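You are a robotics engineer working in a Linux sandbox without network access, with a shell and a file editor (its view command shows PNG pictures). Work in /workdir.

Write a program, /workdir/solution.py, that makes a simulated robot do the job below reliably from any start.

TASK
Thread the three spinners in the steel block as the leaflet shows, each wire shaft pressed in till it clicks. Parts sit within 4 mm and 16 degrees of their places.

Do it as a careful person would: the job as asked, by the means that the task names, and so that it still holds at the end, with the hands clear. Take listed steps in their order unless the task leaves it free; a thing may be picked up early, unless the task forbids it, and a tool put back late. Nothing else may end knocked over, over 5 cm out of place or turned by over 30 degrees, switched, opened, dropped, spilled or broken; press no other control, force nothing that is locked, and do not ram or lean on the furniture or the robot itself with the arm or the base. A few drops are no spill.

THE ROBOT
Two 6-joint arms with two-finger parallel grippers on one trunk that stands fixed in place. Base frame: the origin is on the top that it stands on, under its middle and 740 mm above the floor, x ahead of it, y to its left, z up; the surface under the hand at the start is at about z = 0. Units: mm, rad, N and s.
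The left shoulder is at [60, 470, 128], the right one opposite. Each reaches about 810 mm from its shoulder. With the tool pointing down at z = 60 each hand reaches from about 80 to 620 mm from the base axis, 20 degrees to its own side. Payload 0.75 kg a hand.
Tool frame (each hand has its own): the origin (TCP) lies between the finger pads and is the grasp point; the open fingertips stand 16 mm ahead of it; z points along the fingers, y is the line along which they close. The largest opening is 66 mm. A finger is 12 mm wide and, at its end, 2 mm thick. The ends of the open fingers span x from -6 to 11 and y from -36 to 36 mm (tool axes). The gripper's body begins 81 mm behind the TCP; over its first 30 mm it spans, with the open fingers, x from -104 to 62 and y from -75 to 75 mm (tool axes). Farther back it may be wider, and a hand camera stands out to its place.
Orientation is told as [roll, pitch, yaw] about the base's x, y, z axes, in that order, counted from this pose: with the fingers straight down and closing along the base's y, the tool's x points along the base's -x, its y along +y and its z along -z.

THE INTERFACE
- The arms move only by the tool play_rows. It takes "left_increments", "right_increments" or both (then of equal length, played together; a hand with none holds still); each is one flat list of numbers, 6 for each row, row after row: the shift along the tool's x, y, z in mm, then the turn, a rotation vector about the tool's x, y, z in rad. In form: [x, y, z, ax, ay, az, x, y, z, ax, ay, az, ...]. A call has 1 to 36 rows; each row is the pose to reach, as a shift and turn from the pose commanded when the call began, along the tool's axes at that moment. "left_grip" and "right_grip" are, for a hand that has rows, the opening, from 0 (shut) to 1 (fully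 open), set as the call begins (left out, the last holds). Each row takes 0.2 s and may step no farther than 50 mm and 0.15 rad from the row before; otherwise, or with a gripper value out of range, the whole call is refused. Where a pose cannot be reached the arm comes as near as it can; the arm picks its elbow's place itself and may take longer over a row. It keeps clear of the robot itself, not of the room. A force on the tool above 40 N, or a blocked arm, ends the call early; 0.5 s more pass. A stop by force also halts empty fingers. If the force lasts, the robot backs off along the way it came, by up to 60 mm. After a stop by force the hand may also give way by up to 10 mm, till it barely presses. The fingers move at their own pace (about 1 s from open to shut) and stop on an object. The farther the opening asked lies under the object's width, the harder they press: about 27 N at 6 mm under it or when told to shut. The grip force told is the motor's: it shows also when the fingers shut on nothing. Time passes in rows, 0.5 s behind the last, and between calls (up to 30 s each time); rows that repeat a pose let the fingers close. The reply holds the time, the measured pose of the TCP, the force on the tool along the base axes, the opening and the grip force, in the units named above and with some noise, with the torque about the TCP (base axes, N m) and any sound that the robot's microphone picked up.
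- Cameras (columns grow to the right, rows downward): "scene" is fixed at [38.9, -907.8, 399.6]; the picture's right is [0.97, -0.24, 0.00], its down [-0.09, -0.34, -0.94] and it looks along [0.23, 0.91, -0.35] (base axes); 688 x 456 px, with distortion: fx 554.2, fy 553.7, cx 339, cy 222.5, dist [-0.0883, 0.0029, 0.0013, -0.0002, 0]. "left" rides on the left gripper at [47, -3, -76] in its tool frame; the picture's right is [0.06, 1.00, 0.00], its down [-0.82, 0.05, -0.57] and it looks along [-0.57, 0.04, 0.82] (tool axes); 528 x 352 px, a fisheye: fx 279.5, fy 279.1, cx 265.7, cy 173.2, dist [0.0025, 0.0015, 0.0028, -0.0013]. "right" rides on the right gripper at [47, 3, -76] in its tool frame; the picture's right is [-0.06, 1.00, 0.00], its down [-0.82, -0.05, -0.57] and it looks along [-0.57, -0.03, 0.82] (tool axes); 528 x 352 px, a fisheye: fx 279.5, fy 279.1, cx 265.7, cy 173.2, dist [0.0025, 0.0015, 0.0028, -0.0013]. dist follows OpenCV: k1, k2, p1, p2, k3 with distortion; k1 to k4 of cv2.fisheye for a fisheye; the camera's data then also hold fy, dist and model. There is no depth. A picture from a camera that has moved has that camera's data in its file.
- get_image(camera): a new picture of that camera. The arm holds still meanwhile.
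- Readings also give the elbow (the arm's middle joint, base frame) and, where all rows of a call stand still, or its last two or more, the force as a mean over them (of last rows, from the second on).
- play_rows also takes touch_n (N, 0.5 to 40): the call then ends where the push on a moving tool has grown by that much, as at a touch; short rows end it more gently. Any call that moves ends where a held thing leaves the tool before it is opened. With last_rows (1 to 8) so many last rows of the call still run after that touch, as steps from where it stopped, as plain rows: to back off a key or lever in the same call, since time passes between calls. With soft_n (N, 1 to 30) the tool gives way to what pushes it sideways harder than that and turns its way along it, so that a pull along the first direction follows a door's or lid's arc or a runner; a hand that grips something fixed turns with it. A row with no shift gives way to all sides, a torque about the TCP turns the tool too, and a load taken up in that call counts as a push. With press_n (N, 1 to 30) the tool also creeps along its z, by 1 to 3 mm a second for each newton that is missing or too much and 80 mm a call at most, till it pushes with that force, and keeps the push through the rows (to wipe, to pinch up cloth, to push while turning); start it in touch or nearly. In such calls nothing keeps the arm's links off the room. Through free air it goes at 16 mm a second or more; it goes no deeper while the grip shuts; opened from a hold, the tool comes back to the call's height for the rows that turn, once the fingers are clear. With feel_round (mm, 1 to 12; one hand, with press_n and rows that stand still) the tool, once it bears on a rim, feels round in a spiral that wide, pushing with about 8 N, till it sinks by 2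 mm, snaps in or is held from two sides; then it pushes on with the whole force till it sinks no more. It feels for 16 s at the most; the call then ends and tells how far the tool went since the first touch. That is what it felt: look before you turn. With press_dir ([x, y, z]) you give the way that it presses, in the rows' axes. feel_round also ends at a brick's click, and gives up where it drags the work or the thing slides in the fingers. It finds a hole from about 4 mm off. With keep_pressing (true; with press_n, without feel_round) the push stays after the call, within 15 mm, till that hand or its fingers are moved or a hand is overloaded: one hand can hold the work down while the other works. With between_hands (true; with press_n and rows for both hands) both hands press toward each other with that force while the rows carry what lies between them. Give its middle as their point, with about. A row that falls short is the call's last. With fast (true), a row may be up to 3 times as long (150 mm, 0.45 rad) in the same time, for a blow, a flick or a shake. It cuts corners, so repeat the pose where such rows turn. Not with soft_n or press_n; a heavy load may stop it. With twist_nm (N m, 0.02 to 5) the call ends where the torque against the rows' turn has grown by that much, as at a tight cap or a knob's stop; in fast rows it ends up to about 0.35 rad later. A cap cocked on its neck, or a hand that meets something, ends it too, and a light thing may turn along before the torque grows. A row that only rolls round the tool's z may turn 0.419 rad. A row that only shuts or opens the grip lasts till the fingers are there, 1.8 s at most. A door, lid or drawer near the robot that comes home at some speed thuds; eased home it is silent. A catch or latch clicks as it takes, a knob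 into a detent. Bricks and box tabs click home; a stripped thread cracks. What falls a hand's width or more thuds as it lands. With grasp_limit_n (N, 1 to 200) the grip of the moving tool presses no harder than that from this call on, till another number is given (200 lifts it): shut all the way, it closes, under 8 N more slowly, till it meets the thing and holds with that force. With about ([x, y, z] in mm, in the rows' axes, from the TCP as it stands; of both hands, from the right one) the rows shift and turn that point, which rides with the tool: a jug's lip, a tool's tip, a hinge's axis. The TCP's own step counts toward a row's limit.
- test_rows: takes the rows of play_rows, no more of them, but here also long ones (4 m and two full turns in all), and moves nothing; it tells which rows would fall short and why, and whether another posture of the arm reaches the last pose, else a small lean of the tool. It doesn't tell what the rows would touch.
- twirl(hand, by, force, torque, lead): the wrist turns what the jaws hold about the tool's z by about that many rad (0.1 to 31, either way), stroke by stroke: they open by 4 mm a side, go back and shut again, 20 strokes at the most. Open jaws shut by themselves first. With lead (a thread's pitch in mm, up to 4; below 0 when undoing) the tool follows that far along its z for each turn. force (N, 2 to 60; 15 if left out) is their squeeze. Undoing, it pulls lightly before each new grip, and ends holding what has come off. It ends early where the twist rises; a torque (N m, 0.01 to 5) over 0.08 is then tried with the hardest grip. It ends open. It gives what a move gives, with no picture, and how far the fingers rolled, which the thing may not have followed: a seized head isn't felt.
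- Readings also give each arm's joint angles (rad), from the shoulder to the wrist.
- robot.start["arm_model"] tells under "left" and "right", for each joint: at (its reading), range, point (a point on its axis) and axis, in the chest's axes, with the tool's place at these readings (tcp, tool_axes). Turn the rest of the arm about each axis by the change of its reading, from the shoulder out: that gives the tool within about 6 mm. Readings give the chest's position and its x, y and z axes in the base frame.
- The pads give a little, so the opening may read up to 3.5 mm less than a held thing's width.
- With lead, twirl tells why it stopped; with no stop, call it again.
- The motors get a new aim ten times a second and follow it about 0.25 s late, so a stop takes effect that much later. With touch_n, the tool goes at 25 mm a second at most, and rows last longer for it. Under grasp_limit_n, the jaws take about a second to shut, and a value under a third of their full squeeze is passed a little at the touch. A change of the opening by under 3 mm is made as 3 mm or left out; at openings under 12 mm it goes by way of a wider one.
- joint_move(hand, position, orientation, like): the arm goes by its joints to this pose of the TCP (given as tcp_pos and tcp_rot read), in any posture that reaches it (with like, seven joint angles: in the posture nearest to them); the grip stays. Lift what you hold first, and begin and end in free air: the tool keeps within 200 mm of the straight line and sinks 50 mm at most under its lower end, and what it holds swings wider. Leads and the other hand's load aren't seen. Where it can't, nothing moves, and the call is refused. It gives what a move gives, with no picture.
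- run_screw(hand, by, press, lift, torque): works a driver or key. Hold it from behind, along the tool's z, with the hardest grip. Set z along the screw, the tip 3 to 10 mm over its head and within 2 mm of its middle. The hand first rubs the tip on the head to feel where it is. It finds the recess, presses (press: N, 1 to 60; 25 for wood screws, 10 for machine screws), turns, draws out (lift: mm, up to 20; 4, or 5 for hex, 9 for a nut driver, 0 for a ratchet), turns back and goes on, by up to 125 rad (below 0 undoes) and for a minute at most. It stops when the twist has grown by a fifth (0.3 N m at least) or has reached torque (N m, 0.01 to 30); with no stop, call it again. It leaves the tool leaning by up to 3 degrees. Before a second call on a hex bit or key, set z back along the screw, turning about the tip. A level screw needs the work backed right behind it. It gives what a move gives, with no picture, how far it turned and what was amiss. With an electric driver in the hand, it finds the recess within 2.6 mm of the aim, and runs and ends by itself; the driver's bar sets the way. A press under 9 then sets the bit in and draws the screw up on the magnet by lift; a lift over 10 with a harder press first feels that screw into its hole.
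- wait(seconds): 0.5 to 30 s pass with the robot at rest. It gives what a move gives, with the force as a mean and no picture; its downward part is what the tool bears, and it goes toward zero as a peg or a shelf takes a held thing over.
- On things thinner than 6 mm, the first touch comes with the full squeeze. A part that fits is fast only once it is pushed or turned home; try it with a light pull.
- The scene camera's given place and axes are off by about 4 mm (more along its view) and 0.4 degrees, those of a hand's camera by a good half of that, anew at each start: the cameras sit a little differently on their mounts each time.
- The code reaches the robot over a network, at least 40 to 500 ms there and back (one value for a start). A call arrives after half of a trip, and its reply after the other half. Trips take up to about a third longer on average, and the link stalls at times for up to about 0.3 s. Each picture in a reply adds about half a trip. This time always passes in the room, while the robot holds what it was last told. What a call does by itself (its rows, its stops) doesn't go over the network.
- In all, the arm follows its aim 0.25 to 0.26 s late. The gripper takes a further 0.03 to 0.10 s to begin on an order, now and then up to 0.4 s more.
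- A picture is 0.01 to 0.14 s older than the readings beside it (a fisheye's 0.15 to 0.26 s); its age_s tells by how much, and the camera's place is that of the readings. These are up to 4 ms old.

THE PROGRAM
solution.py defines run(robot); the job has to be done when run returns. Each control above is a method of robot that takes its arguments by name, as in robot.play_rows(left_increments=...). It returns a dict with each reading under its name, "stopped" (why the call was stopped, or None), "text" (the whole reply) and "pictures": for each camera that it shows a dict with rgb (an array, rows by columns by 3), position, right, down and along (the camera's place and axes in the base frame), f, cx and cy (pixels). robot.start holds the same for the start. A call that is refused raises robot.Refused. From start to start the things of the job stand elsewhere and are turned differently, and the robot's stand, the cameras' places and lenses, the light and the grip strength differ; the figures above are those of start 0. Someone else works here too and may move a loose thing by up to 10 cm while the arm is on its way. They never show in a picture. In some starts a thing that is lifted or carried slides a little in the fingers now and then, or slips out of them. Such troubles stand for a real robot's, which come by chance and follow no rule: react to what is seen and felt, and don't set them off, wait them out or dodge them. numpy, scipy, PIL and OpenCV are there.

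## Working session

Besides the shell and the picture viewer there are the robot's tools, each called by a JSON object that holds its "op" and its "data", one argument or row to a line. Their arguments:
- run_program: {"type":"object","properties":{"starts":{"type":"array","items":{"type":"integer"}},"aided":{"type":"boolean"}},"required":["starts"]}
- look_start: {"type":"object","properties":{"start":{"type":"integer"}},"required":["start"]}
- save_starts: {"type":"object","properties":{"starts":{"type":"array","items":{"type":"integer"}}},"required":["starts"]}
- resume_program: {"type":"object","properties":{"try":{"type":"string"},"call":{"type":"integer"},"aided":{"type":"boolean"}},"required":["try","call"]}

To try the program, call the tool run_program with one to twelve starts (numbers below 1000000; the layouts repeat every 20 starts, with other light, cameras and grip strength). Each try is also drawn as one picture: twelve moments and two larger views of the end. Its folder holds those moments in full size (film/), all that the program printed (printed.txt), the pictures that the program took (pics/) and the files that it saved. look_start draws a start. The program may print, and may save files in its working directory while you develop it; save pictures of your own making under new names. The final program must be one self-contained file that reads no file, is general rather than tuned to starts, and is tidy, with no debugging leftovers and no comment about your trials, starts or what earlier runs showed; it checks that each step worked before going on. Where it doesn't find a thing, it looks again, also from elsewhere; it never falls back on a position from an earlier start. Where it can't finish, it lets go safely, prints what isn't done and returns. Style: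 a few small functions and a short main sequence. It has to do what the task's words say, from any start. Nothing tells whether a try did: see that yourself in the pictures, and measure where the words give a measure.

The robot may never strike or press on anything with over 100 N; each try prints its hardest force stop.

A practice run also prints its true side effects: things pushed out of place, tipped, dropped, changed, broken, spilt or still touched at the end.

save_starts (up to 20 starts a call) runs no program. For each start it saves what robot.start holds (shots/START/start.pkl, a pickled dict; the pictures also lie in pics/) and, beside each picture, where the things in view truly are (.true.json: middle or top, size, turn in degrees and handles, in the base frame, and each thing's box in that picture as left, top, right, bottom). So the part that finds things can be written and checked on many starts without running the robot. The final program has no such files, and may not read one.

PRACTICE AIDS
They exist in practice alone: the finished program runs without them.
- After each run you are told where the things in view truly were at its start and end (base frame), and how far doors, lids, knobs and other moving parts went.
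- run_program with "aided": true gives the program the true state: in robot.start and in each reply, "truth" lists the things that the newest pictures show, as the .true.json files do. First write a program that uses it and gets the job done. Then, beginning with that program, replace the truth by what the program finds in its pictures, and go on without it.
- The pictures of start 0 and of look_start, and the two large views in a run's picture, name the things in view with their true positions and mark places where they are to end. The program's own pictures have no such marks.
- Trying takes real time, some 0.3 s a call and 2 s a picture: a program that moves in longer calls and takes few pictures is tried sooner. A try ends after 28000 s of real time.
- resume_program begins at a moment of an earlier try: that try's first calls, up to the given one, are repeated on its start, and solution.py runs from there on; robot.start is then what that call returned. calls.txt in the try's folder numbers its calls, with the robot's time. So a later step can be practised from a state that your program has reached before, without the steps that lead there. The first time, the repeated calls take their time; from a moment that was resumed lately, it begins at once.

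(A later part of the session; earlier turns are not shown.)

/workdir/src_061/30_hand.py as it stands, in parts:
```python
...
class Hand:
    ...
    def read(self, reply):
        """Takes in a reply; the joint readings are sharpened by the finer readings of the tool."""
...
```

```bash
cd /workdir && for s in 236 276; do echo "== $s"; n=$(grep -n 'wring' runs/061_start$s/log.txt | head -1 | cut -d: -f1); sed -n "$((n-10)),$((n+75))p" runs/061_start$s/log.txt | grep -v "wrung 1[0-4]\.\|wrung 9" | cut -c1-210; done
```

```text
== 236
  894 ===== purple brass weight cpu 58 calls 439
  894  plan left brass weight at [306.6 166.1  16.1] tilt 2 cost 1.2 w14 op27 lean 50 slant 52 pad [ 2.5 10.5]
  906   sharpen brass weight score 0.64 match 0.68 moved [-1.1  1.3  1.5] turned 2.0 tilt 0.0 low 17.6 #41
  906   replanned left brass weight at [305.2 167.6  17.6] tilt 0 cost 1.5 w14 op27 lean 50 slant 50 pad [2.5 8.0]
  927   shut 12.5 off [-1.5 -1.6  0.3] [ 0.3 -0.3  0.1]
  927   in hand y 1.6 #42
  929    lift 5.0 [-1.2  1.0 -4.7]
  931    lift 11.0 [-0.9  1.0 -4.4]
  934    lift 16.0 [-2.6  1.3 -5.6]
  936   along [-5.4 -1.9 21.3 37.9]
  940    wring [ 0.0  0.0 77.3] 16.41688830337427
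  950    wrung 8.0 [-1.2  0.7  7.2] 12.5
  960    wrung 8.3 [-1.1  1.5  7.0] 12.5
  969    wrung 8.6 [-0.9  0.8  8.0] 12.5
  979    wrung 8.9 [-0.2 -0.2  8.9] 12.5
 1173    wrung 15.2 [ 0.3  0.5 12.4] 12.5
 1183    wrung 15.5 [ 0.1  0.6 14.6] 12.5
 1192    wrung 15.8 [-0.5 -1.1 17.6] 12.5
 1202    wrung 16.1 [-0.3 -0.4 18.7] 12.5
 1212    wrung 16.4 [-0.6 -0.0 19.5] 12.5
 1214   along [ 76.6 -10.9  -9.1  -1.0]
 1216    loose score 0.64 match 0.70 moved [1.2 0.5 1.0] turned [-0.2 14.2 -0.2] 
 1216   held score 0.62 match 0.69 moved [0.5 0.3 1.5] turned [-0.3  0.0 -0.1] y 0.33 lean 50 op 12.5 #43
 1216   descent cost 0.8 heading 138 above 10
 1228    loose score 0.63 match 0.66 moved [2.4 0.2 1.4] turned [ -0.5 -22.1   1.7] 
 1228   held score 0.75 match 0.79 moved [0.8 0.1 1.5] turned [-0.9  0.0 -0.1] y 0.10 lean 50 op 12.5 #44
 1228   target match 0.30 moved [-1.5 -3.1  0.0] #45
 1228   descent cost 0.8 heading 138 above 10
 1236   hover [-0.6 -0.4  2.9]
 1238    depth 2 [-0.1 -0.9  4.9]
 1240    loose score 0.71 match 0.76 moved [0.6 0.4 2.2] turned [-0.4 35.4  1.1] 
 1240   held score 0.66 match 0.70 moved [0.5 0.3 1.5] turned [-0.5  0.0 -0.1] y 0.25 lean 50 op 12.5 #46
 1248   hover [-0.2  0.1  2.7]
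 1250    depth 2 [ 1.1 -0.3  4.7]
 1252    loose score 0.69 match 0.73 moved [0.9 0.3 1.5] turned [-1.3 28.0 -1.1] 
 1252   held score 0.68 match 0.72 moved [0.5 0.3 1.4] turned [-0.4  0.0 -0.2] y 0.26 lean 50 op 12.5 #47
 1258   hover [ 0.5 -0.3  2.9]
 1260    depth 2 [ 0.1 -0.7  3.6]
 1263    depth 5.5 [ 0.6 -1.3  5.0]
 1265    loose score 0.67 match 0.71 moved [1.2 0.2 0.9] turned [-1.2 14.9  0.4] 
 1265   held score 0.69 match 0.73 moved [0.5 0.3 1.4] turned [-0.3  0.0 -0.2] y 0.25 lean 50 op 12.5 #48
 1267   descent cost 0.8 heading 138 above 10
 1274    loose score 0.63 match 0.67 moved [0.4 0.2 2.3] turned [-1.0 37.4  1.5] 
 1274   held score 0.76 match 0.79 moved [0.8 0.1 1.5] turned [-0.9  0.0 -0.2] y 0.10 lean 50 op 12.5 #49
 1274   target match 0.30 moved [ 0.1 -0.4  0.0] #50
 1274   descent cost 0.8 heading 138 above 10
 1283   hover [ 0.2 -0.1  2.9]
 1285    depth 2 [-3.1 -2.1 -2.0]
 1287    depth 5.5 [-3.6 -1.9  0.3]
 1289    depth 9.5 [-4.3 -2.1  0.0]
 1295    apart [5.5 0.2] [-0.2 -0.4 -2.0]
 1300   seated [ 1.5 -0.4 -0.7] 12.5
 1312   on station score 0.00 match 0.09 off [-6.3  0.4  0.8] tilt 4.8 heading -156.3 #51
 1318   on station score 0.00 match 0.09 off [-7.0 -0.4  6.5] tilt 5.9 heading -156.3 #52
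 1325   on station score 0.00 match 0.06 off [-1.5  2.2 61.7] tilt 3.7 heading -156.3 #53
 1330 !!!!! the brass weight has not come to its seat ['attempt']
 1476   on station score 0.00 match 0.05 off [-1.3  0.8 -5.7] tilt 1.7 heading -156.4 #54
 1484   on station score 0.00 match 0.05 off [-0.5 -0.6 90.4] tilt 2.2 heading -156.4 #55
 1489  plan left brass weight at [397.5 334.9   7.3] tilt 86 cost 1.4 w14 op27 lean 70 slant 16 pad [ 2.5 12.5]
 1503   sharpen brass weight score 0.41 match 0.48 moved [-0.7  0.6 -0.3] turned 4.1 tilt 89.5 low 1.1 #56
 1503   replanned left brass weight at [396.4 335.5   7.8] tilt 89 cost 1.9 w14 op27 lean 70 slant 19 pad [ 2.5 12.5]
 1515   shut 12.5 off [-0.1 -0.7  0.5] [ 0.0 -0.1 -0.1]
 1515   in hand y 0.8 #57
 1517    loose score 0.56 match 0.60 moved [ 1.8  0.3 -1.5] turned [-0.2  2.1  1.0] 
 1517   held score 0.54 match 0.57 moved [1.1 0.2 0.8] turned [ 0.1 -0.0  1.0] y 0.24 lean 70 op 12.5 #58
 1517   descent cost 0.5 heading 126 above 3
 1531    loose score 0.48 match 0.51 moved [0.6 0.5 2.3] turned [-2.2 14.3  1.6] 
== 276
  772  plan left brass weight at [306.0 169.5  15.9] tilt 2 cost 1.3 w14 op27 lean 50 slant 52 pad [ 2.5 10.5]
  784   sharpen brass weight score 0.68 match 0.74 moved [ 2.9 -1.9  0.8] turned 1.8 tilt 0.0 low 16.7 #38
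  784   replanned left brass weight at [308.5 167.7  16.7] tilt 0 cost 1.8 w14 op27 lean 50 slant 50 pad [2.5 8.0]
  797   shut 12.5 off [-0.5 -0.3 -0.2] [-0.0 -0.2  0.1]
  797   in hand y 0.3 #39
  800    lift 4.0 [-0.3  1.7 -4.2]
  802    lift 9.0 [-0.6  2.4 -4.6]
  805    lift 13.0 [-1.0  2.3 -4.6]
  808    lift 17.0 [-1.1  2.0 -4.8]
  810   along [ 7.6 14.6 35.2 37.9]
  815    wring [ 0.0  0.0 77.3] 17.33273814058781
  825    wrung 8.0 [-0.6  2.7  5.2] 12.5
  835    wrung 8.3 [-0.9  2.3  6.2] 12.5
  845    wrung 8.7 [-0.7  2.5  6.9] 12.5
 1041    wrung 15.3 [-1.2  2.5 11.9] 12.5
 1051    wrung 15.6 [-0.8  2.5 12.2] 12.5
 1061    wrung 16.0 [-0.5  2.1 12.8] 12.5
 1072    wrung 16.3 [-2.2  2.7 13.6] 12.5
 1082    wrung 16.6 [-0.7  1.2 16.2] 12.5
 1092    wrung 17.0 [-0.1  1.2 16.4] 12.5
 1102    wrung 17.3 [-0.1  1.1 17.6] 12.5
 1105   along [72.3 -7.6 -6.6 -1.5]
 1108    loose score 0.55 match 0.70 moved [1.5 0.4 1.7] turned [-1.1  5.8  0.7] 
 1108   held score 0.54 match 0.69 moved [0.4 0.4 2.0] turned [-0.9  0.0 -0.0] y 0.44 lean 50 op 12.5 #40
 1108   descent cost 0.8 heading 150 above 10
 1122    loose score 0.70 match 0.80 moved [2.4 0.5 1.6] turned [-0.4 -0.8  0.9] 
 1122   held score 0.69 match 0.79 moved [0.7 0.4 1.9] turned [-0.7  0.0  1.5] y 0.37 lean 50 op 12.5 #41
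 1122   target match 0.30 moved [-0.0 -0.6  0.0] #42
 1122   descent cost 0.8 heading 150 above 10
 1131   hover [ 0.3 -0.5  3.2]
 1133    depth 2 [ 0.5 -0.9  5.2]
 1135    loose score 0.60 match 0.70 moved [1.5 0.5 1.5] turned [-0.4  9.8  0.1] 
 1135   held score 0.61 match 0.71 moved [0.4 0.4 2.0] turned [-0.8  0.0  0.1] y 0.36 lean 50 op 12.5 #43
 1142   hover [-0.2  0.3  2.8]
 1144    depth 2 [ 0.4 -0.9  5.3]
 1146    loose score 0.67 match 0.75 moved [0.2 0.4 2.3] turned [-1.2 30.8  1.5] 
 1146   held score 0.64 match 0.73 moved [0.4 0.4 2.0] turned [-0.8  0.0  0.1] y 0.42 lean 50 op 12.5 #44
 1153   hover [ 0.4 -0.4  5.0]
 1155    depth 2 [-2.2 -1.8 -1.6]
 1158    depth 5.5 [-2.3 -2.0  1.8]
 1160    depth 9.5 [-2.5 -2.6 -0.6]
 1166    apart [ 6.6 -0.2] [ 0.0 -0.9  1.3]
 1172   seated [ 0.8 -0.1 -1.9] 12.5
 1186   on station score 0.00 match 0.09 off [ 0.1  0.7 -4.6] tilt 2.3 heading -155.8 #45
 1194   on station score 0.00 match 0.07 off [-0.9 -0.5 64.6] tilt 2.0 heading -155.8 #46
 1203   on station score 0.00 match 0.08 off [-1.0 -0.3 21.7] tilt 5.9 heading -155.9 #47
 1209 !!!!! the brass weight has not come to its seat ['attempt']
 1381   on station score 0.00 match 0.03 off [0.4 0.6 2.2] tilt 2.4 heading -156.5 #48
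 1394   on station score 0.00 match 0.04 off [ 1.9  1.5 65.1] tilt 5.6 heading -156.3 #49
 1400  plan left brass weight at [396.9 334.6   9.6] tilt 94 cost 1.2 w14 op27 lean 70 slant 24 pad [ 2.5 12.5]
 1410   sharpen brass weight score 0.51 match 0.62 moved [ 0.1  1.2 -1.6] turned 4.9 tilt 89.5 low 0.3 #50
 1410   replanned left brass weight at [396.9 335.7   7.0] tilt 90 cost 2.2 w14 op27 lean 70 slant 20 pad [ 0.0 12.5]
 1428   shut 12.5 off [ 0.1  0.3 -0.7] [-0.0 -0.2  0.2]
 1428   in hand y -0.3 #51
 1430    loose score 0.70 match 0.75 moved [ 1.1  0.3 -0.1] turned [-0.2  6.1  0.9] 
 1430   held score 0.68 match 0.73 moved [0.5 0.1 0.9] turned [ 0.1 -0.0  1.3] y 0.14 lean 70 op 12.5 #52
 1430   descent cost 0.8 heading 90 above 10
 1446    loose score 0.63 match 0.69 moved [0.2 0.4 1.5] turned [-2.6 11.9 -1.9] 
 1446   held score 0.59 match 0.64 moved [0.1 0.3 0.6] turned [-2.2  0.0  1.7] y 0.31 lean 70 op 12.5 #53
 1446   target match 0.30 moved [-0.5 -1.8  0.0] #54
 1446   descent cost 0.8 heading 96 above 10
 1462   hover [-0.3  0.1 -0.1]
 1464    depth 2 [-0.1 -0.1 -0.2]
 1467    depth 5.5 [-0.0 -0.3  2.8]
 1469    depth 9.5 [-0.5 -0.2  1.9]
 1476    apart [3.7 0.4] [-0.4 -1.2  0.1]
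 1482   seated [1.4 0.3 3.1] 12.5
 1495   on station score 0.65 match 0.68 off [ 0.3 -2.5  0.6] tilt 1.3 heading -156.5 #55
```

```bash
cd /workdir && for s in 256 296 316; do echo "== $s"; n=$(grep -n 'wrung' runs/061_start$s/log.txt | tail -1 | cut -d: -f1); sed -n "$((n-8)),$((n+24))p" runs/061_start$s/log.txt | cut -c1-150; done; cat dev/show.py; export OPENBLAS_NUM_THREADS=1; python3 dev/show.py 061_start236 42 43 44 49
```

```text
== 256
 1067    wrung 14.1 [ 0.3  0.8 14.2] 12.5
 1078    wrung 14.4 [ 0.2  1.2 14.3] 12.5
 1087    wrung 14.7 [ 0.6  1.7 13.8] 12.5
 1097    wrung 15.0 [ 0.8  1.3 13.7] 12.5
 1107    wrung 15.3 [ 0.1  0.8 14.3] 12.5
 1117    wrung 15.7 [ 1.3  1.2 16.6] 12.5
 1127    wrung 16.0 [ 1.1 -0.4 19.3] 12.5
 1137    wrung 16.3 [ 1.1  0.6 19.2] 12.5
 1147    wrung 16.6 [ 0.7  0.1 19.8] 12.5
 1150   along [83.4 -1.4 -3.9 -0.3]
 1152    loose score 0.71 match 0.76 moved [0.1 1.0 1.7] turned [-0.5 29.7  0.2] 
 1152   held score 0.66 match 0.73 moved [0.3 0.6 1.4] turned [-1.4  0.0 -0.5] y 0.64 lean 50 op 12.5 #43
 1152   descent cost 0.8 heading 144 above 10
 1165    loose score 0.77 match 0.82 moved [0.3 0.9 1.6] turned [-0.3 28.8 -0.0] 
 1165   held score 0.72 match 0.79 moved [0.5 0.5 1.3] turned [-1.9  0.0 -0.7] y 0.46 lean 50 op 12.5 #44
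 1165   target match 0.30 moved [0.0 0.1 0.0] #45
 1165   descent cost 0.8 heading 138 above 10
 1181   hover [0.3 0.2 4.3]
 1183    depth 2 [ 2.8 -0.1  5.2]
 1185    loose score 0.71 match 0.76 moved [0.3 0.8 1.5] turned [-0.7 28.3  1.4] 
 1185   held score 0.67 match 0.73 moved [0.3 0.5 1.2] turned [-1.4  0.0 -0.0] y 0.54 lean 50 op 12.5 #46
 1191   hover [-0.0 -0.3  3.9]
 1194    depth 2 [ 0.4 -1.4  5.2]
 1196    loose score 0.71 match 0.76 moved [0.3 0.7 1.5] turned [-1.0 28.5  1.8] 
 1196   held score 0.69 match 0.74 moved [0.3 0.5 1.2] turned [-1.4  0.0 -0.4] y 0.53 lean 50 op 12.5 #47
 1209   hover [0.2 0.2 3.3]
 1212    depth 2 [-1.5 -2.3  2.0]
 1214    depth 5.5 [-2.0 -2.4  2.6]
 1216    depth 9.5 [-1.8 -2.4  2.0]
 1223    apart [10.0 -0.2] [-0.9 -0.5 -0.1]
 1225    loose score 0.70 match 0.75 moved [1.2 0.7 1.0] turned [-1.3  5.3 -0.5] 
 1225   held score 0.66 match 0.72 moved [0.3 0.6 1.3] turned [-1.8  0.0 -0.1] y 0.57 lean 50 op 12.5 #48
 1228   descent cost 0.8 heading 138 above 10
== 296
 1132    wrung 14.5 [-0.8  1.2 12.8] 12.5
 1142    wrung 14.8 [-0.6  0.5 13.2] 12.5
 1151    wrung 15.1 [ 0.3  1.1 12.7] 12.5
 1161    wrung 15.5 [-0.2  1.2 14.0] 12.5
 1171    wrung 15.8 [-0.8  1.3 13.5] 12.5
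 1181    wrung 16.2 [-0.4  1.1 14.9] 12.5
 1191    wrung 16.5 [-0.6  0.1 17.6] 12.5
 1201    wrung 16.8 [-1.2  0.0 18.2] 12.5
 1210    wrung 17.2 [-0.6 -0.8 18.5] 12.5
 1213   along [81.4 -2.6 -7.1 -3.6]
 1215    loose score 0.67 match 0.77 moved [-0.5  0.3  2.2] turned [-0.6 29.5  0.6] 
 1215   held score 0.66 match 0.75 moved [0.2 0.3 1.7] turned [-0.7  0.0  0.6] y 0.27 lean 50 op 12.5 #41
 1215   descent cost 0.8 heading 126 above 10
 1228    loose score 0.78 match 0.83 moved [0.2 0.4 1.9] turned [-0.1 27.5  0.3] 
 1228   held score 0.75 match 0.81 moved [0.3 0.4 1.7] turned [0.1 0.0 1.2] y 0.40 lean 50 op 12.5 #42
 1228   target match 0.30 moved [ 0.0 -0.3  0.0] #43
 1228   descent cost 0.8 heading 132 above 10
 1239   hover [ 0.5 -0.2  5.4]
 1242    depth 2 [ 0.7 -0.2  4.3]
 1244    loose score 0.71 match 0.76 moved [0.0 0.3 1.8] turned [-0.5 28.0  0.7] 
 1244   held score 0.70 match 0.75 moved [0.2 0.3 1.6] turned [-0.5  0.0  0.5] y 0.29 lean 50 op 12.5 #44
 1250   hover [-0.4 -0.6  5.8]
 1252    depth 2 [-0.3 -0.2  3.6]
 1254    depth 5.5 [0.1 0.3 5.9]
 1257    loose score 0.70 match 0.76 moved [-0.5  0.3  2.1] turned [-0.6 31.2  0.8] 
 1257   held score 0.69 match 0.74 moved [0.2 0.3 1.6] turned [-0.5  0.0  0.5] y 0.27 lean 50 op 12.5 #45
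 1273   hover [0.6 0.3 2.9]
 1276    depth 2 [ 0.8 -0.8  4.6]
 1278    loose score 0.69 match 0.75 moved [-0.2  0.3  1.7] turned [-0.6 25.9  1.3] 
 1278   held score 0.68 match 0.75 moved [0.2 0.3 1.6] turned [-0.5  0.0  0.6] y 0.29 lean 50 op 12.5 #46
 1280   descent cost 0.8 heading 126 above 10
 1289    loose score 0.79 match 0.84 moved [0.6 0.4 1.7] turned [-0.2 26.1  0.7] 
 1289   held score 0.75 match 0.81 moved [0.5 0.2 1.7] turned [0.1 0.0 2.6] y 0.21 lean 50 op 12.5 #47
== 316
  993    wrung 13.9 [-0.4  1.3 11.7] 12.4
 1003    wrung 14.2 [-0.6  1.7 12.6] 12.4
 1013    wrung 14.5 [ 0.0  1.2 13.2] 12.4
 1023    wrung 14.8 [ 0.1  0.9 13.3] 12.4
 1033    wrung 15.1 [-0.3  1.1 13.6] 12.4
 1043    wrung 15.5 [ 1.0  0.3 17.2] 12.4
 1053    wrung 15.8 [ 0.0 -0.3 18.0] 12.4
 1063    wrung 16.1 [-0.2  0.4 17.8] 12.4
 1073    wrung 16.4 [-0.9 -0.4 18.5] 12.4
 1076   along [ 78.0 -13.2  -6.8   0.3]
 1078    loose score 0.68 match 0.75 moved [0.9 0.9 1.6] turned [-1.6  7.9  0.2] 
 1078   held score 0.65 match 0.72 moved [0.3 0.9 1.9] turned [-1.3  0.0 -0.5] y 0.93 lean 50 op 12.4 #38
 1078   descent cost 0.8 heading 138 above 10
 1092    loose score 0.75 match 0.79 moved [-0.1  1.3  2.4] turned [ 0.5 31.1 -1.0] 
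 1092   held score 0.73 match 0.78 moved [0.3 1.0 1.9] turned [-0.4 -0.0 -1.2] y 0.97 lean 50 op 12.4 #39
 1092   target match 0.30 moved [ 0.1 -0.6  0.0] #40
 1092   descent cost 0.8 heading 138 above 10
 1100   hover [0.1 0.4 3.8]
 1103    depth 2 [0.2 0.1 5.2]
 1105    loose score 0.70 match 0.77 moved [0.1 0.9 2.1] turned [-0.7 29.1  1.9] 
 1105   held score 0.69 match 0.73 moved [0.2 0.8 1.9] turned [-1.4  0.0 -0.2] y 0.82 lean 50 op 12.4 #41
 1118   hover [-0.1 -0.3  6.3]
 1121    depth 2 [-0.1 -0.8  4.8]
 1123    loose score 0.69 match 0.74 moved [1.0 1.0 1.6] turned [-1.0  4.6 -0.3] 
 1123   held score 0.70 match 0.75 moved [0.2 0.8 1.9] turned [-1.5  0.0 -0.2] y 0.82 lean 50 op 12.4 #42
 1129   hover [-0.6 -0.0  3.9]
 1132    depth 2 [-1.3 -1.5  4.1]
 1134    loose score 0.68 match 0.74 moved [0.9 0.9 1.6] turned [-1.2  4.8 -0.3] 
 1134   held score 0.68 match 0.74 moved [0.2 0.8 1.9] turned [-1.5  0.0 -0.1] y 0.83 lean 50 op 12.4 #43
 1137   descent cost 0.8 heading 138 above 10
 1146    loose score 0.76 match 0.79 moved [0.2 1.3 2.5] turned [ 0.5 31.3 -0.6] 
 1146   held score 0.73 match 0.78 moved [0.5 1.0 1.9] turned [-0.3  0.0  1.0] y 0.97 lean 50 op 12.4 #44
 1146   target match 0.30 moved [-0.1  0.2  0.0] #45
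"""show.py run fit-numbers... -> pics/show.png"""
from lib import *
ims=[]
for a in sys.argv[1:]:
    if '_' in a: D=load2(a); continue
    s,vs=D['fitted'](int(a)); mm=max(1.5*np.ptp(s.shape.points,axis=0).max(),45); mm=min(mm,110)
    X=s.middle if s.shape is not WIRE else s.at((0,0,30))
    ims+=[draw(v,s,X,mm,250,'#%s v%d %s'%(a,v.number,s.shape.kind)) for v in vs[-4:]]
mont(ims,'/workdir/pics/show.png',min(len(ims),6),1)
```

View /workdir/pics/show.png

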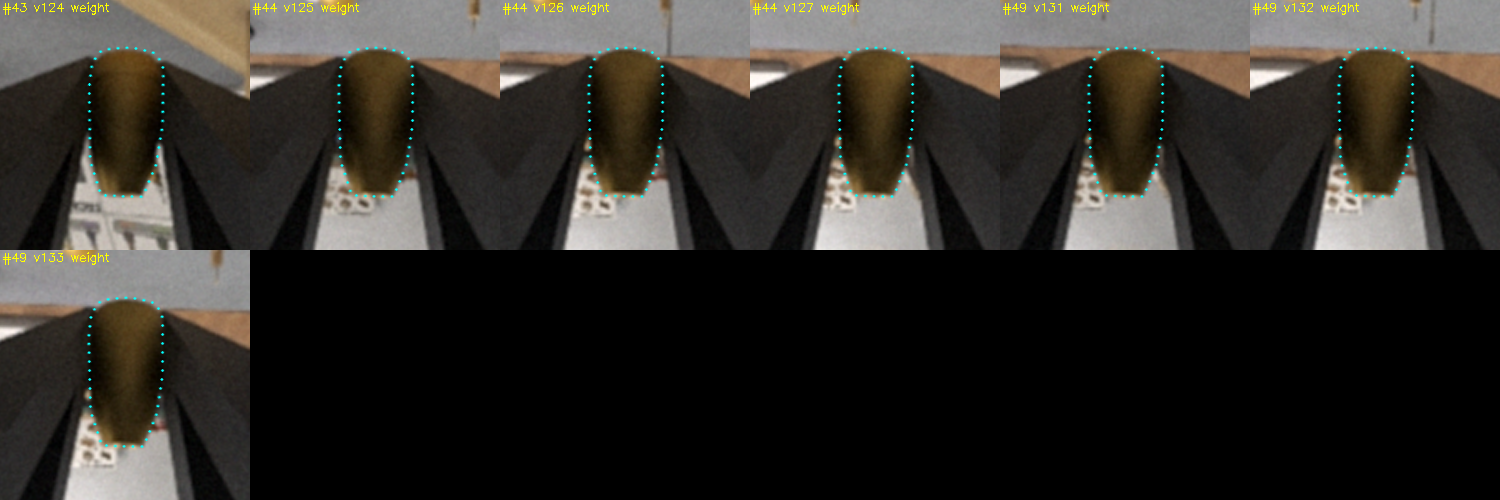

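```bash
cd /workdir && cat > dev/t100.py <<'E'
import glob,re,numpy as np
rows=[]
for f in sorted(glob.glob('runs/061_*/log.txt')+glob.glob('runs/055_*/log.txt')+glob.glob('runs/047_*/log.txt')+glob.glob('runs/042_*/log.txt')):
    L=open(f).read().splitlines(); part=None
    for i,l in enumerate(L):
        if '=====' in l: part=' '.join(l.split()[3:5])
        if 'depth 9.5' in l and i+1<len(L) and 'apart' in L[i+1]:
            d=np.array(re.findall(r'-?\d+\.\d',l.split('[')[1]),float)
            a=np.array(re.findall(r'-?\d+\.\d',L[i+1].split('apart')[1]),float)
            ok=a[0]-a[1]<7.4 and np.hypot(*a[2:4])<2.8
            out='refused'
            if ok:
                out='good'
                for m in L[i+2:]:
                    if '=====' in m: break
                    if '!!!!!' in m: out='BAD '+m.split('!!!!!')[1][:50]; break
            rows.append((np.hypot(*d[:2]),a[0]-a[1],part,out,f.split('/')[1],l.split()[0],d[2]))
g=np.array([r[0] for r in rows if r[3]=='good']); print(len(g),'good; aside percentiles',np.percentile(g,[50,90,97,99,100]).round(1), 'n>2.6',(g>2.6).sum(),'n>3',(g>3).sum(),'n>3.3',(g>3.3).sum())
for r in rows:
    if r[3]!='good' or r[0]>2.8: print('%.1f %.1f'%r[:2],*r[2:])
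E
python3 dev/t100.py; n=$(grep -n '!!!!!' runs/061_start232/log.txt | head -1 | cut -d: -f1); sed -n "$((n-26)),$((n+22))p" runs/061_start232/log.txt | cut -c1-170
```

```text
684 good; aside percentiles [0.5 1.  1.3 1.4 1.8] n>2.6 0 n>3 0 n>3.3 0
0.4 7.7 gold blade refused 042_start166 1718 -0.1
0.3 7.8 silver blade refused 042_start166 2140 -1.0
0.3 7.8 white bead refused 042_start169 3439 1.2
1.1 9.3 white bead refused 042_start169 3794 3.0
1.0 7.7 white bead refused 042_start169 3836 -0.2
0.7 11.3 white bead refused 042_start169 3887 0.5
0.6 7.9 white bead refused 042_start169 4195 0.2
1.5 8.4 white bead refused 042_start169 4218 0.7
0.4 9.3 white bead refused 042_start169 4241 1.1
0.8 11.2 white bead refused 042_start169 4281 0.4
0.1 9.9 white bead refused 042_start169 4305 1.2
1.1 10.8 white bead refused 042_start169 4341 -1.1
1.7 8.6 white bead refused 042_start169 4381 0.9
0.3 10.8 white bead refused 042_start169 4405 -1.4
1.1 10.6 white bead refused 042_start169 4437 0.9
1.0 9.4 white bead refused 042_start169 4461 1.4
0.4 8.9 white bead refused 042_start169 4501 0.5
0.8 9.7 white bead refused 042_start169 4537 1.0
0.6 9.7 white bead refused 042_start169 4574 -0.8
0.1 9.5 white bead refused 042_start169 4599 0.1
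0.8 9.4 white bead refused 042_start169 4635 -0.6
0.7 7.7 gold blade refused 042_start174 2083 -3.3
0.3 3.5 gold blade BAD  the gold blade has not come to its seat ['attempt 047_start191 2178 2.6
0.4 8.8 red bead refused 055_start202 2295 3.9
4.7 3.4 silver blade BAD  the silver blade has not come to its seat ['attem 061_start232 2086 -1.4
0.2 7.9 gold blade refused 061_start234 1969 -2.0
1.1 7.8 gold blade refused 061_start234 2001 -0.7
0.9 8.8 gold blade refused 061_start234 2038 -4.6
1.3 7.7 gold blade refused 061_start234 2118 1.6
4.8 5.3 brass weight BAD  the brass weight has not come to its seat ['attem 061_start236 1289 0.0
3.0 10.2 brass weight refused 061_start256 1216 2.0
1.4 10.2 brass weight refused 061_start256 1295 1.8
3.6 6.8 brass weight BAD  the brass weight has not come to its seat ['attem 061_start276 1160 -0.6
2.7 9.2 brass weight refused 061_start316 1185 3.9
 2014    loose score 0.30 match 0.38 moved [-0.2  0.3 -1.8] turned [  0.6 -29.0   0.4] TAKEN
 2014   held score 0.30 match 0.38 moved [-0.2  0.3 -1.8] turned [  0.6 -29.0   0.4] y 0.31 lean -29 op 7.2 #113
 2014   descent cost 1.6 heading 48 above 1
 2029    loose score 0.29 match 0.63 moved [ 1.9 -0.3  0.7] turned [ 0.5 24.8  2.6] 
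 2029   held score 0.20 match 0.30 moved [-0.3  0.3  0.3] turned [ -0.8   0.1 -14.8] y 0.63 lean -29 op 7.2 #114
 2029   target match 0.30 moved [-0.3 -0.0  0.0] #115
 2029   descent cost 1.4 heading 24 above 1
 2038   hover [0.0 0.3 3.5]
 2041    depth 2 [0.2 0.1 4.0]
 2043    depth 5.5 [0.2 0.1 7.2]
 2046    loose score 0.34 match 0.43 moved [ 2.3 -0.2  4.8] turned [  0.0 -21.4   1.1] TAKEN
 2046   held score 0.34 match 0.43 moved [ 2.3 -0.2  4.8] turned [  0.0 -21.4   1.1] y 0.14 lean -50 op 7.0 #116
 2048   descent cost 5.1 heading 66 above 8
 2058    loose score 0.30 match 0.40 moved [-3.5 -0.2 -7.4] turned [ 0.0 22.0  1.0] 
 2058   held score 0.27 match 0.41 moved [0.2 0.1 0.3] turned [-0.6 -0.0  0.5] y 0.20 lean -50 op 7.0 #117
 2058   target match 0.30 moved [ 0.4 -0.0  0.0] #118
 2058   descent cost 5.2 heading 72 above 8
 2078   hover [1.5 0.7 6.3]
 2081    depth 2 [ 2.4 -2.8  0.6]
 2083    depth 5.5 [ 2.6 -2.3  3.3]
 2086    depth 9.5 [ 3.4 -3.2 -1.4]
 2092    apart [4.0 0.6] [ -0.1  -0.5 -10.1]
 2096   seated [ 0.1 -0.0  1.8] 7.0
 2112   on station score 0.02 match 0.33 off [-4.9  4.5 -3.3] tilt 4.4 heading -111.6 #119
 2120   on station score 0.02 match 0.37 off [-1.5  1.1 46.5] tilt 6.8 heading 140.8 #120
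 2129   on station score 0.01 match 0.36 off [ 4.6  0.3 25.8] tilt 6.9 heading -98.2 #121
 2136 !!!!! the silver blade has not come to its seat ['attempt']
 2290   on station score 0.02 match 0.35 off [-2.7  2.5  0.5] tilt 2.6 heading 12.5 #122
 2298   on station score 0.01 match 0.35 off [-1.7  0.2 38.5] tilt 3.4 heading -93.9 #123
 2305  plan None
 2305  shift right silver blade at [ 365.6 -104.1   14.5] tilt 117 cost 6.0 w8 op21 lean -110 slant 19 pad [-0.0 12.5]
 2319   sharpen silver blade score 0.65 match 0.81 moved [-0.2  0.6 -1.0] turned 3.4 tilt 118.6 low 0.4 #124
 2319   replanned right silver blade at [ 365.7 -103.3   12.8] tilt 119 cost 7.5 w8 op16 lean -110 slant 14 pad [-3.0 12.5]
 2334   shut 7.2 off [ 0.2  0.3 -0.4] [-0.1 -0.1  0.1]
 2334   in hand y -0.3 #125
 2337    loose score 0.31 match 0.71 moved [0.3 0.1 2.0] turned [-0.2  2.0  1.0] 
 2337   held score 0.31 match 0.70 moved [0.2 0.0 1.5] turned [-0.2  0.0  3.5] y 0.01 lean -110 op 7.2 #126
 2337   lay down [139.6 -76.2  13.9] tilt 116
 2371  plan right silver blade at [139.4 -75.7  14.4] tilt 116 cost 4.6 w8 op21 lean 80 slant 37 pad [-0.0 10.5]
 2385   sharpen silver blade score 0.64 match 0.84 moved [ 1.0 -1.1 -2.2] turned 4.8 tilt 118.8 low -1.2 #127
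 2385   replanned right silver blade at [139.3 -76.6  11.1] tilt 119 cost 6.1 w8 op21 lean 80 slant 39 pad [-0.0 12.5]
 2398   shut 7.2 off [1.4 0.3 0.6] [0.2 0.2 0.3]
 2398   in hand y -0.3 #128
 2401    loose score 0.66 match 0.90 moved [-0.6 -0.1  1.5] turned [-0.2 -0.4  0.3] 
 2401   held score 0.67 match 0.90 moved [-0.5 -0.0  1.2] turned [-0.1  0.0  0.4] y -0.05 lean 80 op 7.2 #129
 2401   descent cost 4.0 heading 0 above 8
 2416    loose score 0.59 match 0.72 moved [ 0.2 -0.1 -0.5] turned [ 0.0  1.1 -0.4] 
 2416   held score 0.58 match 0.72 moved [-0.2 -0.1 -0.8] turned [-0.4  0.1 -0.1] y -0.06 lean 80 op 7.2 #130
 2416   target match 0.30 moved [-2.1  0.0  0.0] #131
```

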